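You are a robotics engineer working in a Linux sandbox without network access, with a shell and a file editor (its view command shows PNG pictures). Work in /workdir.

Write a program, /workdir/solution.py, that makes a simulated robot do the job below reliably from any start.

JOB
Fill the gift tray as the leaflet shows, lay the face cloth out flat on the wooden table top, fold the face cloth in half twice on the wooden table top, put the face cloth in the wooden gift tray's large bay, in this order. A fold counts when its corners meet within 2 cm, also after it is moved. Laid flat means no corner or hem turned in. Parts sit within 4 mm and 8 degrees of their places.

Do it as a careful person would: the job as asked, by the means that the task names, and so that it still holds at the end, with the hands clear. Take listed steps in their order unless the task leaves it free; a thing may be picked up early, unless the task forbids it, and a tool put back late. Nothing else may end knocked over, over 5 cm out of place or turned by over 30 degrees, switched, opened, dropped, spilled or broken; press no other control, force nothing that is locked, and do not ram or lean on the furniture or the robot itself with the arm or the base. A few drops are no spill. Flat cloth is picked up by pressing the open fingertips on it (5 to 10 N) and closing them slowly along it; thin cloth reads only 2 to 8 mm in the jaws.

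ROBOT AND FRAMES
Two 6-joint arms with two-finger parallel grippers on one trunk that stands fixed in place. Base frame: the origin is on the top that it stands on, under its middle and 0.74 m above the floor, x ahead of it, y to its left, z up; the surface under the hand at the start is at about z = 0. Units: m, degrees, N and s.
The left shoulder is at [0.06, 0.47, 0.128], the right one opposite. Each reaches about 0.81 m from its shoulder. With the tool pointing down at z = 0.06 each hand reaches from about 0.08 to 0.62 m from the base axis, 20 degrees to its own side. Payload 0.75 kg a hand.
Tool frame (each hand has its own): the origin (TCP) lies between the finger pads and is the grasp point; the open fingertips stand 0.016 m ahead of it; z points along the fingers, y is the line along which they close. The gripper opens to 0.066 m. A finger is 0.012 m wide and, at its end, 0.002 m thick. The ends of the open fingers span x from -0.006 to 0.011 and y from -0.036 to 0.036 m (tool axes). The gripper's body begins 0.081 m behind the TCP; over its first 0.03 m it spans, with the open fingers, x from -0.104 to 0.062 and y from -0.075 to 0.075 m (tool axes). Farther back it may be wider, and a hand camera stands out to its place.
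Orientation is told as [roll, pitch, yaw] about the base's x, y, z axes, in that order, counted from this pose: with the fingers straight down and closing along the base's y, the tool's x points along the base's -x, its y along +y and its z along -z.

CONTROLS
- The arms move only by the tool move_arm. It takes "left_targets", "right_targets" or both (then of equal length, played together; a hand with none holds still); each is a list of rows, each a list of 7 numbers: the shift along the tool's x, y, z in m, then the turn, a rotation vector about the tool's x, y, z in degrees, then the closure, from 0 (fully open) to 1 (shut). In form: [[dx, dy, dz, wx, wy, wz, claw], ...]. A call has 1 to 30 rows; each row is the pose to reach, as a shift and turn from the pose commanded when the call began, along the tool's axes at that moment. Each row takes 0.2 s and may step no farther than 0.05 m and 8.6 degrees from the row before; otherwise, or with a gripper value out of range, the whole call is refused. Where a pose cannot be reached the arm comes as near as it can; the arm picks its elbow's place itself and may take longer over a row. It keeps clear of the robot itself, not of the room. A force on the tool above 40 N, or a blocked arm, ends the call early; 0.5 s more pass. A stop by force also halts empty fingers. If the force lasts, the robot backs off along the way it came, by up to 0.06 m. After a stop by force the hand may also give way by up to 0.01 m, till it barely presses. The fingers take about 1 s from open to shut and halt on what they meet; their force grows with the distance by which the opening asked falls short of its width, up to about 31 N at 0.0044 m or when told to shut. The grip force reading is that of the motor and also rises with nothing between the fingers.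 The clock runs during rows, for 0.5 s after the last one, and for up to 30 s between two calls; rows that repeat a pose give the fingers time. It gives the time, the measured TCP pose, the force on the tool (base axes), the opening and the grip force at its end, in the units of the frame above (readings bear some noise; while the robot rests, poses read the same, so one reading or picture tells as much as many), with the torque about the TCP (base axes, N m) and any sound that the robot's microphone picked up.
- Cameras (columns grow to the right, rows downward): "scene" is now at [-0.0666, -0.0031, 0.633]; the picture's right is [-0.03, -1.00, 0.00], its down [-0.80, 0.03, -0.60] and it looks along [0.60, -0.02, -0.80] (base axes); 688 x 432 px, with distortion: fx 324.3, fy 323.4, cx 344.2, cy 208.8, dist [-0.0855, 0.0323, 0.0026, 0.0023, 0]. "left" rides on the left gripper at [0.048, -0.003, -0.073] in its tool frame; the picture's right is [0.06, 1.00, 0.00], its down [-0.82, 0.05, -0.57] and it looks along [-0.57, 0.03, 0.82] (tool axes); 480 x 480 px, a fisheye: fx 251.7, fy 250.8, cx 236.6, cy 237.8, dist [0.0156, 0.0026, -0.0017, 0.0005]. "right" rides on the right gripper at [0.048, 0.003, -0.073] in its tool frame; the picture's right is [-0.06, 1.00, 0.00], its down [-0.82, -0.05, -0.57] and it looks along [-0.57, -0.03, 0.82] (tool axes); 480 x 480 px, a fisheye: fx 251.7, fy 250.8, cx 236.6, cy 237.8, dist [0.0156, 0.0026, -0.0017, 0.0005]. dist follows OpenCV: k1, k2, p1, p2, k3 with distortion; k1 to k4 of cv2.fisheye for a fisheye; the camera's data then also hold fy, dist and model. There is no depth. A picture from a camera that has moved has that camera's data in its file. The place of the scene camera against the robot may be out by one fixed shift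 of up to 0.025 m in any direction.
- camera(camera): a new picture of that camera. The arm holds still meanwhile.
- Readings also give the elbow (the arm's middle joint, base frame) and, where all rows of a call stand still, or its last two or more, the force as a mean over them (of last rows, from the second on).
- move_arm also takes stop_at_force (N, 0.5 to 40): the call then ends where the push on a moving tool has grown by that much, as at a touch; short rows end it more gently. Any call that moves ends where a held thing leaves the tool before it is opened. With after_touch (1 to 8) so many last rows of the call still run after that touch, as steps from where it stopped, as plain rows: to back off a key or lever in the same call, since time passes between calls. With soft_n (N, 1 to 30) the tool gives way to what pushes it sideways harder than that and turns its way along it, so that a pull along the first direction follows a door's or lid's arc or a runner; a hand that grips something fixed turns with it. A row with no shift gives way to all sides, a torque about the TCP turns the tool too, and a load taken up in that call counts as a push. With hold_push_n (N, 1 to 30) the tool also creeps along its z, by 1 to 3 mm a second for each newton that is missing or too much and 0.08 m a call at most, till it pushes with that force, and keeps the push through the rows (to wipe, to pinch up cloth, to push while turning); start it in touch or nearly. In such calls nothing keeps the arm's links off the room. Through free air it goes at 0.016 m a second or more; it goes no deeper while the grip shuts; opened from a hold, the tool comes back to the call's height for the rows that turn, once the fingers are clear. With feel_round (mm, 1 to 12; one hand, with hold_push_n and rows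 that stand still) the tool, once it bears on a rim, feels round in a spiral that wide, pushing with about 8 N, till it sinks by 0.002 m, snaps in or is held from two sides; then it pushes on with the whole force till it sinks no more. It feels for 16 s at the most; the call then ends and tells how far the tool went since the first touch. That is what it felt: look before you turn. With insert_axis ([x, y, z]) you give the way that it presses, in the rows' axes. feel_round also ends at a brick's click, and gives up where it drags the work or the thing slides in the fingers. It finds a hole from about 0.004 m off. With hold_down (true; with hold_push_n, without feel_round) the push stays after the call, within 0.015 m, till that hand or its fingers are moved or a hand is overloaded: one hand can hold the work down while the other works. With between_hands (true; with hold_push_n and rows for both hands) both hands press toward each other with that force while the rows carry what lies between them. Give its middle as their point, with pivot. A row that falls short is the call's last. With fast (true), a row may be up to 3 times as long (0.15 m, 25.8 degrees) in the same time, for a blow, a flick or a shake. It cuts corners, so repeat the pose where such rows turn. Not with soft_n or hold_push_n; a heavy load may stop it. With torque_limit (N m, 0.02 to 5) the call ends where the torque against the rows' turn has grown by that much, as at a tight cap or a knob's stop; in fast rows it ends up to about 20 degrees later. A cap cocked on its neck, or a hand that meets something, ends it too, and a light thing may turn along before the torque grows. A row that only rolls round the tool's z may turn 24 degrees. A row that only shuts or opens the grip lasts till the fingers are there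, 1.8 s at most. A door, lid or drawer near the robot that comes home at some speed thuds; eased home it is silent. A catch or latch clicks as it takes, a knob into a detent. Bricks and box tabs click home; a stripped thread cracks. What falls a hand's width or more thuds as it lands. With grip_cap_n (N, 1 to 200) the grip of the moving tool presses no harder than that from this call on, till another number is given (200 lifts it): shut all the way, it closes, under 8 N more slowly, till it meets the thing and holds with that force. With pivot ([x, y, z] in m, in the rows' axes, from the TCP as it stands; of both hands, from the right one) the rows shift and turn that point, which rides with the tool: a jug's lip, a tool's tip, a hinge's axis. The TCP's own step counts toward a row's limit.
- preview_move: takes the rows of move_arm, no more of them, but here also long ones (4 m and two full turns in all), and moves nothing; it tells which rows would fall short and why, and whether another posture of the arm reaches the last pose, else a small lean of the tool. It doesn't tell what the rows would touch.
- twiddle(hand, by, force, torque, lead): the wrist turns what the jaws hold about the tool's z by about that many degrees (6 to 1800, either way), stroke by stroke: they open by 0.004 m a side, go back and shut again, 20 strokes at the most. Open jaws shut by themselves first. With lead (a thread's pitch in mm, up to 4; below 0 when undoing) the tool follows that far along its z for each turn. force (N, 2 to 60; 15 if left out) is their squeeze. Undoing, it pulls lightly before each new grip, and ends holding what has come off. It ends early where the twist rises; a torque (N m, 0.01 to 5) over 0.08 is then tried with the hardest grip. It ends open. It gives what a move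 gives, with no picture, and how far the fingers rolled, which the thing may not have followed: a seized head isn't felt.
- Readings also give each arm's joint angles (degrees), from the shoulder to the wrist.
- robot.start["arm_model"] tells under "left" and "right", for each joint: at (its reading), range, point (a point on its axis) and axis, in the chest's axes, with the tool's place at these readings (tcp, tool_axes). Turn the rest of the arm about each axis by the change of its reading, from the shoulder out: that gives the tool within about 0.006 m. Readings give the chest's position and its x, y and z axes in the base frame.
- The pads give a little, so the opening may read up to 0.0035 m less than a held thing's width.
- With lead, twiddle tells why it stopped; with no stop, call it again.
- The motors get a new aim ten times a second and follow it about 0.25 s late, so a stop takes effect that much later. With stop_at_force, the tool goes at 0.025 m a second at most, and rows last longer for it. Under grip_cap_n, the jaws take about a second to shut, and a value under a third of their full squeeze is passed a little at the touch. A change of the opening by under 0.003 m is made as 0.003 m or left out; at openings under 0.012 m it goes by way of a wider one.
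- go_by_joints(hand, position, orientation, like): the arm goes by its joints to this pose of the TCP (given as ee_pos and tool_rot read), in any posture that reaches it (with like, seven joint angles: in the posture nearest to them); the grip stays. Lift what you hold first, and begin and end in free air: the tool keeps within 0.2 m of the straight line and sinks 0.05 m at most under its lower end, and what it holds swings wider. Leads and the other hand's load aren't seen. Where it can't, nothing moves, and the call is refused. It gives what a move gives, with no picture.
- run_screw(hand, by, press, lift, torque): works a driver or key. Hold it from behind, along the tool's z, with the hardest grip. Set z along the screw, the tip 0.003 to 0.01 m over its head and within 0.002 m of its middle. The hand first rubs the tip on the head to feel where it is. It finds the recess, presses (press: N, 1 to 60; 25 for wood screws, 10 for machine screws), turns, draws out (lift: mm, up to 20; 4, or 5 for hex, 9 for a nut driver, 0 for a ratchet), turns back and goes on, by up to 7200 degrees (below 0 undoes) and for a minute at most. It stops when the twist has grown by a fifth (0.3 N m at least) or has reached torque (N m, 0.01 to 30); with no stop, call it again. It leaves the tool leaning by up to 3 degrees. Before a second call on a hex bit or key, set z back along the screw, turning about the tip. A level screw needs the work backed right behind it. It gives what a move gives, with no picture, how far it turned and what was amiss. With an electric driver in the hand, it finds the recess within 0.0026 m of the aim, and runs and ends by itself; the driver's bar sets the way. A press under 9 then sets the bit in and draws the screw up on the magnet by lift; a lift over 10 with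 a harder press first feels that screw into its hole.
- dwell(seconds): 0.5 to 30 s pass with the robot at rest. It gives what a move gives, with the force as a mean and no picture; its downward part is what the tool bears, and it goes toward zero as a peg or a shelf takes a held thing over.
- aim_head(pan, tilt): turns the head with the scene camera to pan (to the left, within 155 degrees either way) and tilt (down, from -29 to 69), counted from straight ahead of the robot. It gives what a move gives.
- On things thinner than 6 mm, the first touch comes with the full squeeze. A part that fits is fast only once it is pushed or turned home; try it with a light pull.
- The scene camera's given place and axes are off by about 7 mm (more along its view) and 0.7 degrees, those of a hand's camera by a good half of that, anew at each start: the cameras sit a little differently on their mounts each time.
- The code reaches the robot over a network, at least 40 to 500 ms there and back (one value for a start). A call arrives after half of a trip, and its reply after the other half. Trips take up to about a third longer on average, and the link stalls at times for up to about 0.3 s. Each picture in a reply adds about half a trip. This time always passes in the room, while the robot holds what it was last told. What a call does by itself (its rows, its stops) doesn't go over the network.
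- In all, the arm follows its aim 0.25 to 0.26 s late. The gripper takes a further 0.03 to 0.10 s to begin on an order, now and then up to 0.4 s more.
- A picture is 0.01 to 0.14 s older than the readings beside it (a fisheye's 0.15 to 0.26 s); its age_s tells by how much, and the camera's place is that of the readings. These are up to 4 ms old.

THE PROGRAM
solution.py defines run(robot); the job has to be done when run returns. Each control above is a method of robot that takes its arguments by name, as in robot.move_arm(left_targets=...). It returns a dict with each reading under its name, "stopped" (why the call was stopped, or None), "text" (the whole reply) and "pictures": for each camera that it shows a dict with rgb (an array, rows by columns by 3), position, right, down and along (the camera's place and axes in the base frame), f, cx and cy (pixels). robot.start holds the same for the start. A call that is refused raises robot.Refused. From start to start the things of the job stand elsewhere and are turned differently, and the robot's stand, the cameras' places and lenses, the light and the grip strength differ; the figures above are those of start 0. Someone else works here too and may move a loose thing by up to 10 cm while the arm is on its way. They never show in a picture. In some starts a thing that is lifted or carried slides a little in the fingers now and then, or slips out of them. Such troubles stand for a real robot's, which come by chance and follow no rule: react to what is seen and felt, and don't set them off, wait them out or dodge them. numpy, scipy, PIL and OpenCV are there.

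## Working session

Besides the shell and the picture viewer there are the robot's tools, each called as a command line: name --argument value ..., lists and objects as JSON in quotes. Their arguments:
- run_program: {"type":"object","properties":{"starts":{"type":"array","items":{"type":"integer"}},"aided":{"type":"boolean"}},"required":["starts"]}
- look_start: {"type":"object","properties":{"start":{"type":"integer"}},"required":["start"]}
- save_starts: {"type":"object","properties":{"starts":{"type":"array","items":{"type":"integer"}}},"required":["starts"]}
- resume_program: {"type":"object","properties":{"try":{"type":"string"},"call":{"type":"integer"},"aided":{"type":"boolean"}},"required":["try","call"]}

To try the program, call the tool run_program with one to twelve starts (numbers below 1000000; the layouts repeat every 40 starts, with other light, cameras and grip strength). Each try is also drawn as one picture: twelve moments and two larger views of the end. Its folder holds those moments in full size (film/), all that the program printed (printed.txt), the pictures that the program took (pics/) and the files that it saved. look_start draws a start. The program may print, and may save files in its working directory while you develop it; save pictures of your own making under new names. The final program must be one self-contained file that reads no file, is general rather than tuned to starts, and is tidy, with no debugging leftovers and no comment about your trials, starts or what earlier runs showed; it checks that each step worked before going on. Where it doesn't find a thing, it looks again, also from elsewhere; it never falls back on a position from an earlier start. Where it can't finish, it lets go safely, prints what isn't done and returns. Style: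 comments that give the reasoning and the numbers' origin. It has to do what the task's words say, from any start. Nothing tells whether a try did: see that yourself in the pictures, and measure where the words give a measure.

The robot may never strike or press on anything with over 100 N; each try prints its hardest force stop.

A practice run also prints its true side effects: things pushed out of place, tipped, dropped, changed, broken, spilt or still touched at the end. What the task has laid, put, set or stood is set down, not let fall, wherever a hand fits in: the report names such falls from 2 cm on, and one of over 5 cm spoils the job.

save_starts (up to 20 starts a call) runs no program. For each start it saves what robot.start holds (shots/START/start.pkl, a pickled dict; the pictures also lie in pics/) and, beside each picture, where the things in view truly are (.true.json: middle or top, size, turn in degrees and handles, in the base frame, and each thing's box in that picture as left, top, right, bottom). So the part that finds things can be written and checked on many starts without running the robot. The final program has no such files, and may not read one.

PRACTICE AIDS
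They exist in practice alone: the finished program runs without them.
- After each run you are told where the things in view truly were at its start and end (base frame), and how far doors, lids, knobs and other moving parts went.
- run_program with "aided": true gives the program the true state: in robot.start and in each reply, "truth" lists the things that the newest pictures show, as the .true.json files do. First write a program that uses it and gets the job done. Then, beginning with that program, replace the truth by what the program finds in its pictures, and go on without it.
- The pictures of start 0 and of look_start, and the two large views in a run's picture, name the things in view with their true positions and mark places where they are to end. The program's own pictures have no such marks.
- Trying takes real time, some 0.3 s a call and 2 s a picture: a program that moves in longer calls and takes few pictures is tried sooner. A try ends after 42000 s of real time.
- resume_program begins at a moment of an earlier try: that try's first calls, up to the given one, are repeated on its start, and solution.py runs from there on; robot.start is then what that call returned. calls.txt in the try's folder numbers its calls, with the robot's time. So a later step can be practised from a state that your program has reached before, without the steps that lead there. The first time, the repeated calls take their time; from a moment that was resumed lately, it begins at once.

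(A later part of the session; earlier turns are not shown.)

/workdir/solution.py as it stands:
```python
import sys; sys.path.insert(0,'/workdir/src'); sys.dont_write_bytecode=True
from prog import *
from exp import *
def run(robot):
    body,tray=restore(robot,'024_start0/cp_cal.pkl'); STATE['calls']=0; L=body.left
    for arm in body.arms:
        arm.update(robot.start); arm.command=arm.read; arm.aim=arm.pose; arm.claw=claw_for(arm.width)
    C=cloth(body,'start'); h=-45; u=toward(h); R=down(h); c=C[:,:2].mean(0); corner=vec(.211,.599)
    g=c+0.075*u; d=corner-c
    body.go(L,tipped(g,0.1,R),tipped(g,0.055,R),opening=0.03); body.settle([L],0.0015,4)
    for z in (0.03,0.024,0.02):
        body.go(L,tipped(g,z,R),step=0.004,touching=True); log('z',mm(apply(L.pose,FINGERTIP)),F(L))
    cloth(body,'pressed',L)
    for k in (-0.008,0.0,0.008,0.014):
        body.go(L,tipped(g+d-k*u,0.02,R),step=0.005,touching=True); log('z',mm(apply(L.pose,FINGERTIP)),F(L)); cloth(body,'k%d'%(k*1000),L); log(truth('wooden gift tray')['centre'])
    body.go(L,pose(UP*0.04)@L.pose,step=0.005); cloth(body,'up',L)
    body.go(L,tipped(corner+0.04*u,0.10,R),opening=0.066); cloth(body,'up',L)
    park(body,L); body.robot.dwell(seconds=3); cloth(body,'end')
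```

View /workdir/tmp/m.png

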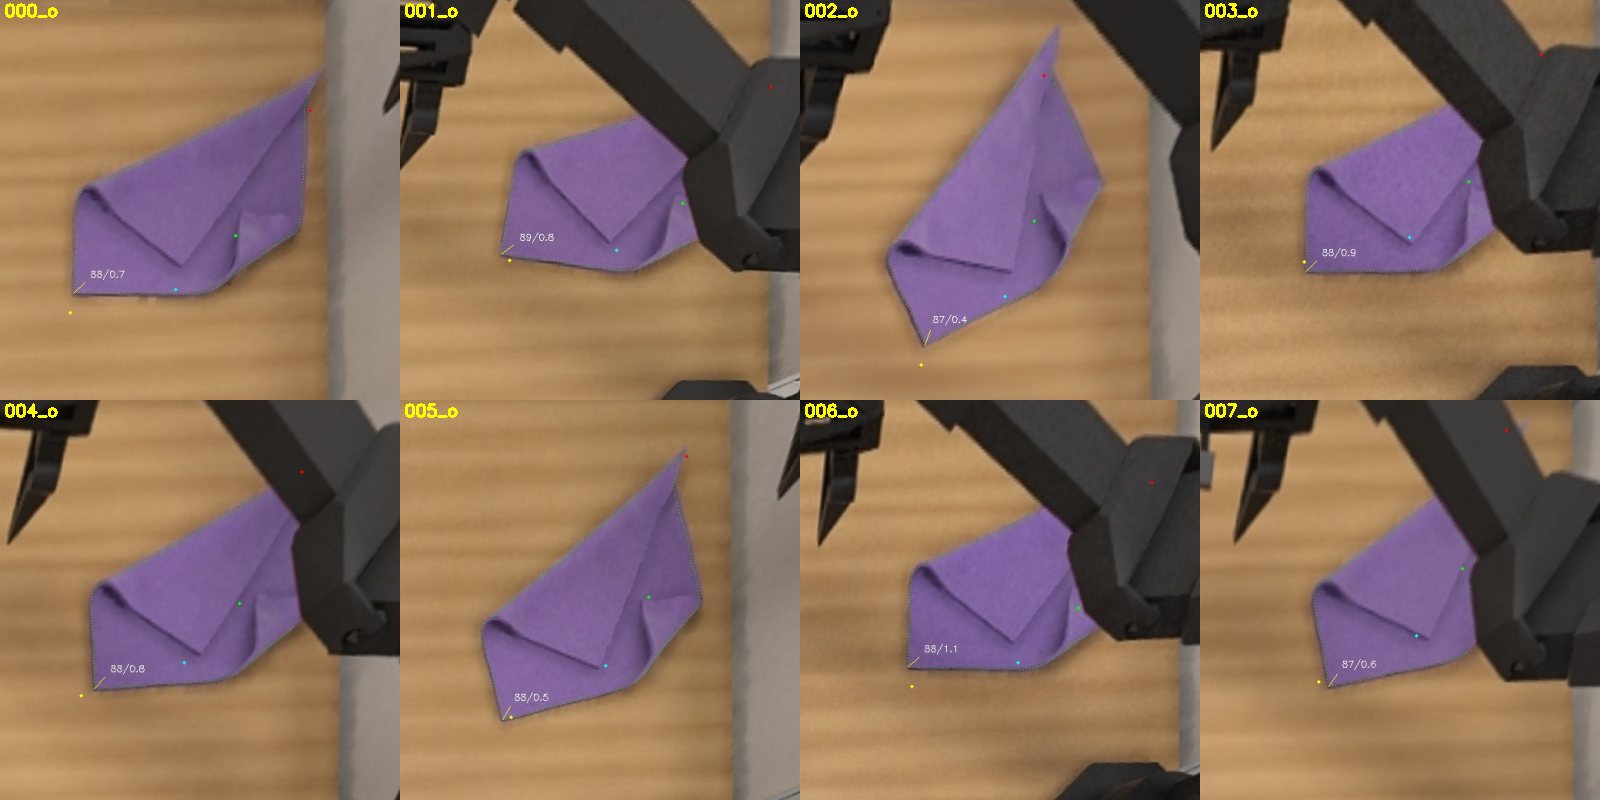

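```bash
cd /workdir; ls; ls src tmp; wc -l src/*.py; cat build.py
```

```text
build.py
pics
runs
shots
solution.py
src
start0
tmp
src:
__pycache__
a_geom.py
b_fit.py
c_things.py
d_arm.py
dbgtools.py
dev0.py
e_cal.py
exp.py
f_parts.py
g_outline.py
prog.py

tmp:
a.png
b.png
cal1.py
cal2.py
cal3.py
cal4.py
cal5.py
col.py
dbg.py
e1.py
err1.pkl
err1.py
err2.py
fr.py
ks.py
last.sh
m.png
main_cal.py
main_parts.py
mont.py
o1.txt
o2.txt
ps.sh
rp
rp6.py
sheet.py
sheet0.png
sheet1.png
sheet2.png
sheet3.png
sheetb.png
t1.py
t2.py
v1.png
v2.png
   158 src/a_geom.py
   255 src/b_fit.py
    76 src/c_things.py
   209 src/d_arm.py
    64 src/dbgtools.py
   152 src/dev0.py
   119 src/e_cal.py
    38 src/exp.py
   249 src/f_parts.py
   102 src/g_outline.py
  1241 src/prog.py
  2663 total
"""python3 build.py dev [main.py] | final : joins src/[a-z]_*.py into solution.py"""
import sys,glob,re
mode=sys.argv[1]; out=[]
files=sorted(glob.glob('/workdir/src/[a-z]_*.py'))
for f in files:
    lines=[l for l in open(f).read().split('\n') if not re.match(r'from [a-z]_\w+ import \*',l)]
    if mode=='final': lines=[l for l in lines if not l.rstrip().endswith('#dbg')]
    out.append('\n'.join(lines).strip('\n'))
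if mode=='dev':
    out.append(open('/workdir/src/dbgtools.py').read())
    open('/workdir/src/prog.py','w').write('\n\n\n'.join(out)+'\n')
    main=open(sys.argv[2]).read() if len(sys.argv)>2 else 'import prog\ndef run(robot):\n    prog.run(Spy(robot))\n'
    open('/workdir/solution.py','w').write("import sys; sys.path.insert(0,'/workdir/src'); sys.dont_write_bytecode=True\nfrom prog import *\n"+main)
else: open('/workdir/solution.py','w').write('\n\n\n'.join(out)+'\n')
```

```bash
cd /workdir; cat src/a_geom.py src/d_arm.py
```

```text
import cv2
import numpy as np
from scipy.optimize import least_squares
from scipy.spatial.transform import Rotation

# ----------------------------------------------------------------------------
# Geometry.  Poses are 4 x 4 matrices in the base frame; angles are degrees.
# ----------------------------------------------------------------------------
FINGERS_DOWN = np.diag([-1.0, 1.0, -1.0])     # tool axes at roll = pitch = yaw = 0
UP = np.array([0.0, 0.0, 1.0])


def vec(*values):
    return np.array(values, float)


def unit(v):
    v = np.asarray(v, float)
    return v / np.maximum(np.linalg.norm(v, axis=-1, keepdims=True), 1e-12)


def at(xy, z):
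    return vec(xy[0], xy[1], z)


def heading(v):
    return float(np.degrees(np.arctan2(v[1], v[0])))


def toward(angle):
    return vec(np.cos(np.radians(angle)), np.sin(np.radians(angle)))


def wrap(angle, period=360.0):
    return (angle + period / 2) % period - period / 2


def turn(rotvec):
    return Rotation.from_rotvec(rotvec, degrees=True).as_matrix()


def rotvec_of(R):
    return Rotation.from_matrix(R).as_rotvec(degrees=True)


def pose(p, R=None):
    T = np.eye(4)
    T[:3, 3] = p
    if R is not None:
        T[:3, :3] = R
    return T


def flat_pose(xy, z, yaw):
    return pose(at(xy, z), turn(UP * yaw))


def yaw_of(T):
    return heading(T[:2, 0])


def tilt_of(T):
    return float(np.degrees(np.arccos(np.clip(T[2, 2], -1, 1))))


def apply(T, points):
    return points @ T[:3, :3].T + T[:3, 3]


def nudged(T, d):
    """T shifted by d[:3] and turned about its own origin by d[3:], both in base axes."""
    return pose(T[:3, 3] + d[:3], turn(d[3:6]) @ T[:3, :3])


def offset(T, T0):
    """The d for which nudged(T0, d) is T."""
    return np.r_[T[:3, 3] - T0[:3, 3], rotvec_of(T[:3, :3] @ T0[:3, :3].T)]


def tool_axes(rpy):
    return Rotation.from_euler('xyz', rpy, degrees=True).as_matrix() @ FINGERS_DOWN


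def down(yaw, lean=0.0, lean_heading=0.0):
    """Tool axes with the fingers down, their tips swung by `lean` toward a heading."""
    return turn(lean * at(toward(lean_heading - 90), 0)) @ tool_axes([0, 0, yaw])


# ----------------------------------------------------------------------------
# Pictures
# ----------------------------------------------------------------------------
def tints(rgb):
    """Redness and blueness (logs of the ratios to green, blind to shade) and the light."""
    rgb = rgb + 4
    return np.log(rgb[..., 0] / rgb[..., 1]), np.log(rgb[..., 2] / rgb[..., 1]), rgb.max(-1)


class View:
    """One picture with its lens and the pose of its camera."""

    def __init__(self, picture):
        self.rgb = np.asarray(picture['rgb'], np.float32)
        axes = np.column_stack([picture['right'], picture['down'], picture['along']])
        self.told = pose(picture['position'], Rotation.from_matrix(axes).as_matrix())
        self.T = self.told.copy()
        self.focal = vec(picture['f'], picture.get('fy', picture['f']))
        self.centre = vec(picture['cx'], picture['cy'])
        self.K = np.array([[self.focal[0], 0, self.centre[0]],
                           [0, self.focal[1], self.centre[1]], [0, 0, 1]])
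        self.fisheye = 'fish' in str(picture.get('model'))
        self.dist = vec(*picture.get('dist', [0] * 5))

    def project(self, points, T=None):
        """Pixels of base-frame points (far outside the picture if behind the lens)."""
        T = self.T if T is None else T
        c = (points - T[:3, 3]) @ T[:3, :3]
        xy, z = c[..., :2], c[..., 2:]
        if self.fisheye:
            r = np.maximum(np.linalg.norm(xy, axis=-1, keepdims=True), 1e-9)
            a = np.minimum(np.arctan2(r, z), 1.5)
            m = xy / r * a * np.polyval([*self.dist[3::-1], 1], a * a)
        else:
            k1, k2, p1, p2, k3 = self.dist
            xy = np.clip(xy / np.maximum(z, 1e-6), -1.6, 1.6)
            x, y = xy[..., :1], xy[..., 1:]
            r2 = x * x + y * y
            m = xy * np.polyval([k3, k2, k1, 1], r2) + np.concatenate(
                [2 * p1 * x * y + p2 * (r2 + 2 * x * x), p1 * (r2 + 2 * y * y) + 2 * p2 * x * y], -1)
        return m * self.focal + self.centre

    def rays(self, pixels):
        """Unit directions of pixels in the base frame."""
        pixels = np.asarray(pixels, float).reshape(-1, 1, 2)
        undistort = cv2.fisheye.undistortPoints if self.fisheye else cv2.undistortPoints
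        m = undistort(pixels, self.K, self.dist)[:, 0] if len(pixels) else pixels[:, 0]
        return unit(np.column_stack([m, np.ones(len(m))])) @ self.T[:3, :3].T

    def on_level(self, pixels, z):
        """Where the pixels' rays meet the level plane at height z."""
        d, c = self.rays(pixels), self.T[:3, 3]
        return c + d * ((z - c[2]) / np.minimum(d[:, 2:], -1e-3))

    def shows(self, pixels, margin=4):
        h, w = self.rgb.shape[:2]
        u, v = pixels[..., 0], pixels[..., 1]
        inside = (u > margin) & (v > margin) & (u < w - 1 - margin) & (v < h - 1 - margin)
        if self.fisheye:        # the lens's image circle ends 1.07 rad off its axis
            inside &= np.linalg.norm((pixels - self.centre) / self.focal, axis=-1) < 1.05
        return inside

    def sample(self, pixels, image=None):
        image = self.rgb if image is None else image
        pixels = pixels.astype(np.float32)
        return cv2.remap(image, pixels[..., 0], pixels[..., 1], cv2.INTER_LINEAR,
                         borderMode=cv2.BORDER_REPLICATE)

    def mask(self, test):
        return test(*tints(cv2.GaussianBlur(self.rgb, (0, 0), 0.8))).astype(np.uint8)
from c_things import *
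# ----------------------------------------------------------------------------
# The arms.  All planning is done in true poses; an Arm turns them into commands,
# allowing for its joints' zero errors, their sag and their friction.
# ----------------------------------------------------------------------------
UPPER_ARM, FOREARM, HAND = vec(0.06, 0, 0.30), 0.30, 0.20       # links, from robot.start["arm_model"]
JOINT_LOW, JOINT_HIGH = vec(-170, -100, 12, -170, -100, -170), vec(170, 68, 172, 170, 122, 170)
WRIST_TO_TOOL = vec([0, 0, 1], [0, 1, 0], [-1, 0, 0])
FRICTION = vec(0.15, 0.5, 0.35, 0.25, 0.25, 0.2)    # degrees that each joint trails its aim, rather less than more
FULL_OPENING = 0.066
FINGERTIP = vec(0.003, 0, 0.016)                    # middle of the fingers' ends, tool frame


class Trouble(Exception):
    """A step can't go on as planned."""


def claw_for(opening):
    return float(np.clip(1 - opening / FULL_OPENING, 0, 1))


def forward(shoulder, q):
    R = turn([0, 0, q[0]]) @ turn([0, q[1], 0])
    p = shoulder + R @ UPPER_ARM
    R = R @ turn([0, q[2] - 90, 0])
    p = p + FOREARM * R[:, 0]
    R = R @ Rotation.from_euler('XYX', q[3:], degrees=True).as_matrix()
    return pose(p + HAND * R[:, 0], R @ WRIST_TO_TOOL)


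def inverse(shoulder, T):
    """Joint angles (elbow up) for a tool pose; beyond reach the arm comes out stretched."""
    w = T[:3, 3] - HAND * T[:3, 2] - shoulder
    upper, d = np.linalg.norm(UPPER_ARM), np.linalg.norm(w)
    rise = np.degrees(np.arcsin(w[2] / d))
    a, b = (np.degrees(np.arccos(np.clip((u * u + d * d - v * v) / (2 * u * d), -1, 1)))
            for u, v in ((upper, FOREARM), (FOREARM, upper)))
    q0, q1 = heading(w), heading(UPPER_ARM[::2]) - rise - a
    q2 = 90 - q1 + b - rise
    M = (turn([0, 0, q0]) @ turn([0, q1 + q2 - 90, 0])).T @ T[:3, :3] @ WRIST_TO_TOOL.T
    wrist = np.arctan2(M[1, 0], -M[2, 0]), np.arccos(np.clip(M[0, 0], -1, 1)), np.arctan2(M[0, 1], M[0, 2])
    return np.r_[q0, q1, q2, np.degrees(wrist)]


class Arm:
    def __init__(self, side, start):
        self.side = side
        self.shoulder = vec(0.06, 0.47 if side == 'left' else -0.47, 0.128)
        self.zero_errors, self.shift = np.zeros(6), np.zeros(3)     # found by calibrate()
        self.sag = np.zeros(6)                                      # learnt from every free move
        self.update(start)
        self.command, self.claw = self.read, claw_for(self.width)
        self.aim = self.pose
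        self.told_mount = np.linalg.inv(self.read) @ View(start['pictures'][side]).told
        self.mount = self.told_mount

    def update(self, reply):
        self.read = pose(reply[self.side + '_ee_pos'], tool_axes(reply[self.side + '_tool_rot']))
        self.width = reply[self.side + '_grip_width']

    def true(self, read):
        return pose(self.shift) @ forward(self.shoulder, inverse(self.shoulder, read) + self.zero_errors)

    @property
    def pose(self):
        return self.true(self.read)

    def joints(self, T):
        """What the joints read when the tool is truly at T."""
        return inverse(self.shoulder, pose(-self.shift) @ T) - self.zero_errors

    def reaches(self, T):
        """An elbow opened to the limit above leaves room for sag; the stretched arm reads 11.3."""
        q = self.joints(T)
        return bool(np.all((q > JOINT_LOW) & (q < JOINT_HIGH)) and q[2] > 24)

    def way(self, T0, T):
        """The shift and turn from T0 to T; the long way round if the wrist's stop bars the short one."""
        d = offset(T, T0)
        if abs((self.joints(T) - self.joints(T0))[5] - d[3:] @ T0[:3, 2]) > 180:
            d[3:] -= 360 * unit(d[3:])
        return d

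    def commands(self, poses):
        """Commands that lead each joint by its friction, in the direction that it has to go."""
        q = inverse(self.shoulder, self.read)
        lead = np.clip(inverse(self.shoulder, self.command) - q - self.sag, -FRICTION, FRICTION)
        out = []
        for T in poses:
            if not self.reaches(T):
                raise Trouble('the %s hand cannot reach %s' % (self.side, T[:3, 3].round(2)))
            q, before = self.joints(T), q
            lead = np.clip(lead + 4 * (q - before), -FRICTION, FRICTION)
            out.append(forward(self.shoulder, q + self.sag + lead))
        return out

    def learn_sag(self):
        """What a joint at rest in free air trails by beyond its friction is sag."""
        trail = inverse(self.shoulder, self.command) - inverse(self.shoulder, self.read)
        self.sag = np.clip(np.clip(self.sag, trail - FRICTION, trail + FRICTION), -3, 3)

    def fingers(self, tool=None):
        """The fingers as part of a scene: first their tips, then the rest."""
        tool = self.pose if tool is None else tool
        return [(finger_model(self.width, *span), tool) for span in ((-0.025, 0.016), (-0.06, -0.025))]


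class Body:
    """The robot: both arms, their moves and the cameras."""

    def __init__(self, robot):
        self.robot = robot
        self.left, self.right = self.arms = Arm('left', robot.start), Arm('right', robot.start)
        self.scene_pose = None
        self.at_rest = True

    def hear(self, reply):
        for arm in self.arms:
            arm.update(reply)
        return reply

    def move(self, goals, step=0.04, rows=1, touching=False, **options):
        """Runs the arms through their waypoints together.  Gives why the move was stopped, or None.

        goals: {arm: [(pose or None, opening or None), ...]}, None keeping what is.
        """
        paths = {arm: [(arm.aim, arm.claw)] for arm in goals}
        for waypoints in zip(*goals.values()):
            legs = []
            for (arm, path), (T, opening) in zip(paths.items(), waypoints):
                T0, claw0 = path[-1]
                legs.append((path, T0, claw0, np.zeros(6) if T is None else arm.way(T0, T),
                             0 if opening is None else claw_for(opening) - claw0))
            # Rows may be 0.05 m and 8.6 degrees; the margin is for the friction lead.
            n = int(np.ceil(max([rows] + [max(np.linalg.norm(d[:3]) / step, np.linalg.norm(d[3:]) / 6.5) - 1e-6
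                                          for _, _, _, d, _ in legs])))
            for path, T0, claw0, d, closing in legs:
                path += [(nudged(T0, d * k / n), claw0 + closing * k / n) for k in range(1, n + 1)]
        plans = {arm: list(zip(arm.commands([T for T, _ in path[1:]]), path[1:])) for arm, path in paths.items()}
        for first in range(0, len(next(iter(plans.values()))), 30):
            stopped = self.play({arm: plan[first:first + 30] for arm, plan in plans.items()}, options)
            if stopped:
                return stopped
        if not touching and 'hold_push_n' not in options:
            for arm in goals:
                arm.learn_sag()
        return None

    def play(self, plans, options):
        """One call of move_arm.  Rows count from the commanded pose, so that is kept track of."""
        targets = {}
        for arm, plan in plans.items():
            steps = [(np.linalg.inv(arm.command) @ command, claw) for command, (_, claw) in plan]
            targets[arm.side + '_targets'] = [
                np.r_[D[:3, 3], rotvec_of(D[:3, :3]), np.clip(claw, 0, 1)].tolist() for D, claw in steps]
        stopped = self.hear(self.robot.move_arm(**targets, **options))['stopped']
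        self.at_rest = False
        for arm, plan in plans.items():
            before = arm.command
            arm.command, (arm.aim, arm.claw) = plan[-1]
            if stopped:
                # A stop leaves the command on its way, level with where the tool has got to.
                way = [before] + [command for command, _ in plan]
                way = [nudged(a, offset(b, a) * u) for a, b in zip(way, way[1:]) for u in np.linspace(0, 1, 5)]
                arm.command = min(way, key=lambda T: np.linalg.norm(T[:3, 3] - arm.read[:3, 3]))
                if 'left the' in stopped:
                    arm.command = arm.read
                arm.aim = arm.pose
            elif 'hold_push_n' in options:
                # Pressing leaves it about 1 mm a newton beyond the tool.
                z = arm.command[:3, 2]
                depth = z @ (arm.read[:3, 3] - arm.command[:3, 3]) + 0.0011 * options['hold_push_n']
                arm.command, arm.aim = pose(depth * z) @ arm.command, arm.pose
            log('   %s %s aim %s err %s w %.4f %s' % (arm.side[0], len(plan), mm(arm.aim[:3, 3]), mmdeg(offset(arm.pose, plan[-1][1][0])), arm.width, (stopped or '')[:150]))  #dbg
        return stopped

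    def go(self, arm, *poses, opening=None, **options):
        return self.move({arm: [(T, opening) for T in poses]}, **options)

    def settle(self, arms, within=0.001, tries=8):
        """Repeats the aims till friction has let the tools get there."""
        for _ in range(tries):
            gaps = {arm: offset(arm.pose, arm.aim) for arm in arms}
            off = [arm for arm, d in gaps.items() if np.linalg.norm(d[:3]) > within or np.linalg.norm(d[3:]) > 0.8]
            if any(np.linalg.norm(gaps[arm][:3]) > 0.02 for arm in off):
                raise Trouble('an arm is held up')      # pushing on would only press harder
            if not off or self.move({arm: [(None, None)] for arm in off}):
                return

    def grip(self, arm, opening, **options):
        """Moves the fingers alone, so that a tool in touch keeps its push."""
        arm.claw = claw_for(opening)
        self.at_rest = False
        return self.hear(self.robot.move_arm(**{arm.side + '_targets': [[0] * 6 + [arm.claw]]}, **options))['stopped']

    def look(self, arm=None):
        """A balanced picture, from a hand or else the head, with its camera's true pose."""
        if not self.at_rest and arm:        # a hand's picture is up to 0.26 s old
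            self.hear(self.robot.dwell(seconds=0.5))
            self.at_rest = True
        name = arm.side if arm else 'scene'
        view = View(self.robot.camera(camera=name)['pictures'][name])
        if arm:
            view.read = view.told @ np.linalg.inv(arm.told_mount)
            view.tool = arm.true(view.read)
            view.T = view.tool @ arm.mount
        elif self.scene_pose is not None:
            view.T = self.scene_pose
        return balance(view)
```

```bash
cd /workdir; cat src/c_things.py src/e_cal.py src/g_outline.py
```

```text
from b_fit import *
# ----------------------------------------------------------------------------
# The things of the job.  Sizes and colours (under balanced light) are those of
# the articles themselves, measured in close pictures.
# ----------------------------------------------------------------------------
PALE_WOOD, FELT_PINK = (205, 168, 112), (160, 88, 104)
BROWN, SOAP_PINK, PAPER = (128, 80, 50), (215, 135, 158), (210, 202, 195)
GREEN, SILVER, BLACK = (82, 122, 66), (175, 170, 165), (36, 33, 30)
MIRROR = (0, 0, 0)              # the tin's side shows its surroundings: no colour can be expected


def is_pink(red, blue, light):
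    return (red > 0.33) & (blue > -0.08) & (blue < red - 0.1) & (light > 60)


def is_brown(red, blue, light):
    return (red > 0.37) & (blue < -0.25) & (light > 40) & (light < 175)


def is_green(red, blue, light):
    return (red < -0.1) & (blue < -0.12) & (light > 50)


def is_purple(red, blue, light):
    return (blue > 0.18) & (red > 0.03) & (blue > red + 0.04) & (light > 35)


# Tray frame: origin on the table under its middle, x along it toward the insert,
# y from the round pocket toward the oblong one.
FLOOR, INSERT_TOP, WALL_TOP = 0.006, 0.016, 0.036
OBLONG_POCKET, ROUND_POCKET, LARGE_BAY = (0.100, 0.0363), (0.100, -0.056), (-0.047, 0.0)
TRAY = Model([
    Solid(centred(0.300, 0.210), 0, WALL_TOP, PALE_WOOD,
          holes=[Solid(centred(0.288, 0.198), FLOOR, WALL_TOP, PALE_WOOD)]),
    Solid(rectangle(0.050, 0.056, -0.099, 0.099), FLOOR, 0.020, PALE_WOOD),
    Solid(rectangle(0.056, 0.144, -0.099, 0.099), FLOOR, INSERT_TOP, FELT_PINK,
          holes=[Solid(centred(0.058, 0.088, *OBLONG_POCKET), FLOOR, INSERT_TOP, FELT_PINK),
                 Solid(circle(0.024, *ROUND_POCKET), FLOOR, INSERT_TOP, FELT_PINK)]),
], spacing=0.004, own=is_pink, pivot=(0.100, 0, INSERT_TOP), radius=0.125)

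# Part frames: origin under the middle, z out of the printed (or open) top, x across the width.
SLATS = 0.025                   # height of the dish's slats, on which the soap lies
DISH = Model([Solid(centred(0.0555, 0.085), 0.0047, 0.032, BROWN,
                    holes=[Solid(centred(0.046, 0.074), SLATS, 0.032, BROWN)])],
             own=is_brown, pivot=(0, 0, 0.028), radius=0.062)
SOAP = Model([Solid(centred(0.0426, 0.0705), 0, 0.0256, SOAP_PINK),
              Solid(centred(0.043, 0.0287), 0, 0.0258, PAPER)], own=is_pink, pivot=(0, 0, 0.022), radius=0.054)
TIN = Model([Solid(circle(0.0225), 0, 0.0336, MIRROR), Solid(circle(0.0235), 0.0336, 0.0338, SILVER),
             Solid(circle(0.0201), 0.0338, 0.034, GREEN)], own=is_green, pivot=(0, 0, 0.034), radius=0.036)


def finger_model(width, z0, z1):
    """Both fingers between two depths in the tool frame.  They are wedges that meet at the tips."""
    def section(z, side):
        back = (0.016 - z) / 0.041
        ys = side * (width / 2 + vec(0.004 * back, 0.0017 + 0.0173 * back))
        return rectangle(-0.0019 - 0.0146 * back, 0.008 + 0.0083 * back, ys.min(), ys.max())

    return Model([Solid(section(z0, side), z0, z1, BLACK, top=section(z1, side)) for side in (1, -1)], 0.002)


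def search(view, model, areas, yaws, rest, z=0.0, tilt=0.3, rise=0.001, skip=lambda xy: False):
    """Tries the model on each patch of its colour.  Gives the best pose and its share of edges met."""
    best = (None, 0.0, 0)
    for outline in blobs(view, view.mask(model.own), z + model.pivot[2], *areas)[:6]:
        middle = vec(*cv2.minAreaRect(outline)[0])
        if skip(middle):
            continue
        poses = [flat_pose(middle, z + model.pivot[2], yaw) @ pose(-model.pivot) for yaw in yaws]
        size = model.radius * view.focal[0] / np.linalg.norm(at(middle, z) - view.T[:3, 3])
        for T in match(view, model, poses, rest, 0.6 * size)[:2]:
            result = fit_pose(view, model, T, rest, (0.01, 0.01, rise), tilt, 8,
                              [r for r in (16, 10, 6) if r < size / 4] + [4, 3, 2])
            if result[1] * min(result[2], 40) > best[1] * min(best[2], 40):
                best = result
    return best[:2]
from d_arm import *
# ----------------------------------------------------------------------------
# Calibration.  Fingers and cameras lie millimetres and degrees from where they
# are read, but the pockets leave little more than 1 mm a side.  The tray, whose
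# shape is known, serves as the target for all three cameras.
# ----------------------------------------------------------------------------
HEAD = dict(pan=8, tilt=55)     # shows the tray and the whole free table at once
REST = {'left': pose((0.20, 0.62, 0.24), down(20)), 'right': pose((0.22, -0.50, 0.26), down(0))}


def park(body, *arms):
    """Takes the hands up and aside, out of the head camera's way."""
    goals = {}
    for arm in arms:
        up = arm.aim.copy()
        up[2, 3] = max(up[2, 3], 0.14)
        goals[arm] = [(up if arm.reaches(up) else None, None), (REST[arm.side], None)]
    body.move(goals)


def find_tray(view, rest=()):
    """The tray's pose by the view's camera pose; that may be well off, so the tray may come out tilted."""
    T, share = search(view, TRAY, (0.004, 0.03), range(0, 360, 10), list(rest), tilt=4, rise=0.015)
    return T if share > 0.4 else None


def levelled(T):
    return flat_pose(T[:2, 3], 0, yaw_of(T))


def find_mount(arm, view):
    """Where the camera sits on its hand, from where it sees the fingertips."""
    fingers = arm.fingers(view.tool)

    def mount(x):
        return pose(x) @ arm.told_mount

    x, [(share, _)] = fit([view], lambda x: [(view.tool @ mount(x), fingers)], [0.005] * 3, (30, 20, 12, 6, 3, 2))
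    log('mount', arm.side, mm(x), '%.2f' % share); keep(view, fingers, 'mount')  #dbg
    if share > 0.6:
        arm.mount = mount(x)
    view.T = view.tool @ arm.mount
    return share > 0.6


def solve_errors(body, tray, head, shots):
    """Fits the tray's pose, the head camera's and the arms' errors to the head's view and the hands' shots.

    Gives the tray's pose, or None if the pictures don't agree, as when it was moved between them.
    """
    mounts = {arm: arm.mount for arm in body.arms}
    views = [head] + [view for _, view in shots]
    fingers = [arm.fingers(np.eye(4)) for arm, _ in shots]
    # Tray: shift, turn.  Head: shift, turn.  Each arm: joint zeros, a shift, the camera's turn
    # about the fingertips and its remaining shift.
    spread = np.r_[0.03, 0.03, 2, [0.015] * 3, [0.7] * 3,
                   np.tile([1, 0.5, 0.5, 2.5, 2, 2] + [0.003] * 3 + [0.4] * 3 + [0.0004] * 3, 2)]

    def arrange(x):
        placed = (TRAY, nudged(tray, np.r_[x[:2], 0, 0, 0, x[2]]))
        for arm, e in zip(body.arms, x[9:].reshape(2, -1)):
            arm.zero_errors, arm.shift = e[:6], e[6:9]
            arm.mount = nudged(pose(FINGERTIP), np.r_[e[12:], e[9:12]]) @ pose(-FINGERTIP) @ mounts[arm]
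        tools = [arm.true(view.read) for arm, view in shots]
        return [(nudged(head.told, x[3:9]), [placed])] + [
            (tool @ arm.mount, [placed] + [(model, tool) for model, _ in own])
            for tool, (arm, _), own in zip(tools, shots, fingers)]

    # First bring the pink insert to where each picture shows it (to 3 pixels), then fit the edges.
    seen = [view.project(apply(match(view, TRAY, [tray], [], 45)[0], TRAY.pivot)) for view in views]

    def coarse(z):
        gaps = [view.project(apply(scene[0][1], TRAY.pivot), camera) - pixel
                for view, (camera, scene), pixel in zip(views, arrange(z * spread), seen)]
        return np.r_[np.ravel(gaps) / 3, z]

    start = least_squares(coarse, np.zeros(len(spread)), loss='soft_l1', max_nfev=15).x * spread
    x, met = fit(views, arrange, spread, (10, 6, 4, 2, 2), start)
    for i, (view, (_, scene)) in enumerate(zip(views, arrange(x))): keep(view, scene, 'cal%d' % i)  #dbg
    agreed = min(share for share, _ in met) > 0.45
    body.scene_pose, [(_, tray)] = arrange(x * agreed)[0]
    for arm in body.arms:
        arm.aim = arm.pose
        log('cal', arm.side, arm.zero_errors.round(1), mm(arm.shift), mmdeg(offset(arm.mount, arm.told_mount)))  #dbg
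    log('met', ' '.join('%.2f/%d' % m for m in met), 'tray', mm(tray[:2, 3]), '%.1f' % yaw_of(tray), 'head', mmdeg(x[3:9]))  #dbg
    return tray if agreed else None


def calibrate(body):
    """Finds the true poses of hands and cameras.  Gives the tray's pose."""
    left, right = body.arms
    park(body, left, right)
    for pan in (HEAD['pan'], HEAD['pan'], 35, -25):
        body.robot.aim_head(pan=pan, tilt=HEAD['tilt'])
        body.scene_pose = None
        tray = find_tray(body.look())
        if tray is None:
            continue
        tray = levelled(tray)
        x, y = apply(tray, TRAY.pivot / 2)[:2]
        # Views from several sides tell the joints' errors apart; the last ones are from where the cloth is folded.
        stations = {left: [((x - 0.02, y, 0.20), down(0)), ((x, y + 0.06, 0.17), down(-70)),
                           ((x - 0.03, y - 0.03, 0.15), down(0, 15)), ((x, y - 0.12, 0.17), down(60)),
                           ((0.26, 0.10, 0.16), down(70))],
                    right: [((0.36, -0.08, 0.24), down(95, 15, 95)), ((0.27, 0.04, 0.19), down(85, 10, 85)),
                            ((0.18, -0.04, 0.25), down(70, 10, 70))]}
        shots, mounted = [], set()
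        for arm in body.arms:
            for T in [pose(p, R) for p, R in stations[arm] if arm.reaches(pose(p, R))]:
                body.go(arm, T, opening=FULL_OPENING)
                shots.append((arm, body.look(arm)))
                if arm not in mounted and find_mount(*shots[-1]):
                    mounted.add(arm)
            park(body, arm)
        body.robot.aim_head(**HEAD)
        tray = solve_errors(body, tray, body.look(), shots) if len(mounted) == 2 else None
        if tray is not None:
            return tray
    raise Trouble('the gift tray was not found')
from f_parts import *
# ----------------------------------------------------------------------------
# Seeing the cloth: its outline on the table, its corners and edges.
# ----------------------------------------------------------------------------
SIDE = 0.300        # of the square cloth
LAYER = 0.006       # height that each layer adds


def line_through(points):
    """Middle, direction (first point to last) and largest deviation of the best line."""
    middle = points.mean(0)
    direction = np.linalg.svd(points - middle, full_matrices=False)[2][0]
    direction = direction * np.sign(direction @ (points[-1] - points[0]) + 1e-12)
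    return middle, direction, np.abs((points - middle) @ left_of(direction)).max()


def left_of(v):
    return vec(-v[1], v[0])


def crossing(first, second):
    (a, u, _), (b, v, _) = first, second
    return a + u * ((b - a) @ left_of(v)) / (u @ left_of(v) + 1e-12)


class Corner:
    """A convex corner.  Going round counter-clockwise, one edge comes in and one goes out."""

    def __init__(self, coming, going):
        self.xy = crossing(coming, going)
        self.edges = going[1], -coming[1]               # both pointing away from it
        self.inward = unit(going[1] - coming[1])
        self.angle = wrap(heading(self.edges[1]) - heading(self.edges[0]))
        self.rough = coming[2] + going[2]

    def inside(self, depth):
        return self.xy + depth * self.inward


class Outline:
    """The cloth's footprint as one picture shows it, for cloth between the heights z0 and z1."""
    STEP = 0.002

    def __init__(self, view, z0=0.0, z1=LAYER):
        count, labels, stats, _ = cv2.connectedComponentsWithStats(
            cv2.morphologyEx(view.mask(is_purple), cv2.MORPH_OPEN, np.ones((3, 3))))
        if count < 2 or stats[1:, 4].max() < 300:
            raise Trouble('the face cloth is not in sight')
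        patch = (labels == 1 + stats[1:, 4].argmax()).astype(np.uint8)
        # Blue over green is +0.28 on the cloth and -0.17 on wood, in sun or shade; the edge lies half way.
        green, blue = view.rgb[..., 1], view.rgb[..., 2]
        purple = np.where(cv2.dilate(patch, np.ones((5, 5))), (blue - green) / (blue + green + 20) - 0.05, -0.2)
        pixels = np.stack(np.meshgrid(*map(np.arange, patch.shape[::-1])), -1)
        dark = cv2.blur(view.rgb.max(-1), (5, 5)) < 62
        hidden = cv2.dilate(((dark & (patch == 0)) | ~view.shows(pixels, 2)).astype(np.uint8), np.ones((9, 9)))
        # The silhouette is the footprint smeared along the line of sight; what the views
        # of it on the lowest and the highest level have in common is the footprint.
        spots = view.on_level(pixels[patch > 0][::7], z0)[:, :2]
        origin, end = np.clip([spots.min(0) - 0.02, spots.max(0) + 0.02], -0.9, 0.9)
        grid = origin + 0.001 * np.stack(np.meshgrid(*map(np.arange, (end - origin) / 0.001)), -1)
        levels = [view.project(np.dstack([grid, np.full(grid.shape[:2], z)])) for z in (z0, z1)]
        inside = np.min([view.sample(level, purple.astype(np.float32)) for level in levels], 0) > 0
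        contours = cv2.findContours(inside.astype(np.uint8), cv2.RETR_EXTERNAL, cv2.CHAIN_APPROX_NONE)[0]
        if not contours:
            raise Trouble('the face cloth is not in sight')
        contour = max(contours, key=cv2.contourArea)
        self.area = cv2.contourArea(contour) * 1e-6
        ring = contour[::int(np.sign(cv2.contourArea(contour, True))) or 1, 0]
        ring = origin + 0.001 * np.mean([np.roll(ring, k, 0) for k in range(-2, 3)], 0)
        run = np.r_[0, np.cumsum(np.linalg.norm(np.diff(ring, axis=0), axis=1))]
        self.points = np.column_stack([np.interp(np.arange(0, run[-1], self.STEP), run, c) for c in ring.T])
        seen = view.project(np.column_stack([self.points, np.full(len(self.points), (z0 + z1) / 2)]))
        self.clear = view.sample(seen[None], hidden)[0] == 0     # not where a finger or the picture's rim cuts it
        self.middle = self.points.mean(0)
        self.corners = self.find_corners()

    def stretch(self, start, near, far):
        """The line through the outline between two distances from point `start`; None if it is hidden."""
        ks = (start + np.arange(round(near / self.STEP), round(far / self.STEP) + 1)) % len(self.points)
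        return line_through(self.points[ks[self.clear[ks]]]) if self.clear[ks].mean() > 0.6 else None

    def find_corners(self):
        """Corners of about a right angle, judged by the edges from 8 to 50 mm away."""
        before, after = (np.roll(self.points, k, 0) - self.points for k in (12, -12))
        bend = np.sum(unit(before) * unit(after), 1)
        corners = []
        for i in np.flatnonzero((bend > -0.5) & (bend >= np.max([np.roll(bend, k) for k in range(-12, 13)], 0))):
            coming, going = self.stretch(i, -0.05, -0.008), self.stretch(i, 0.008, 0.05)
            if coming and going:
                corner = Corner(coming, going)
                if 60 < corner.angle < 115 and np.linalg.norm(corner.xy - self.points[i]) < 0.012:
                    corners.append(corner)
        return corners

    def corner_near(self, xy, within=0.03):
        near = [c for c in self.corners if np.linalg.norm(c.xy - xy) < within]
        return min(near, key=lambda c: np.linalg.norm(c.xy - xy), default=None)

    def deviation(self, a, b):
        """How far the outline strays at most from the straight edge between two points."""
        way = a + np.linspace(0.05, 0.95, 30)[:, None] * (b - a)
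        return np.linalg.norm(way[:, None] - self.points, axis=2).min(1).max()
```

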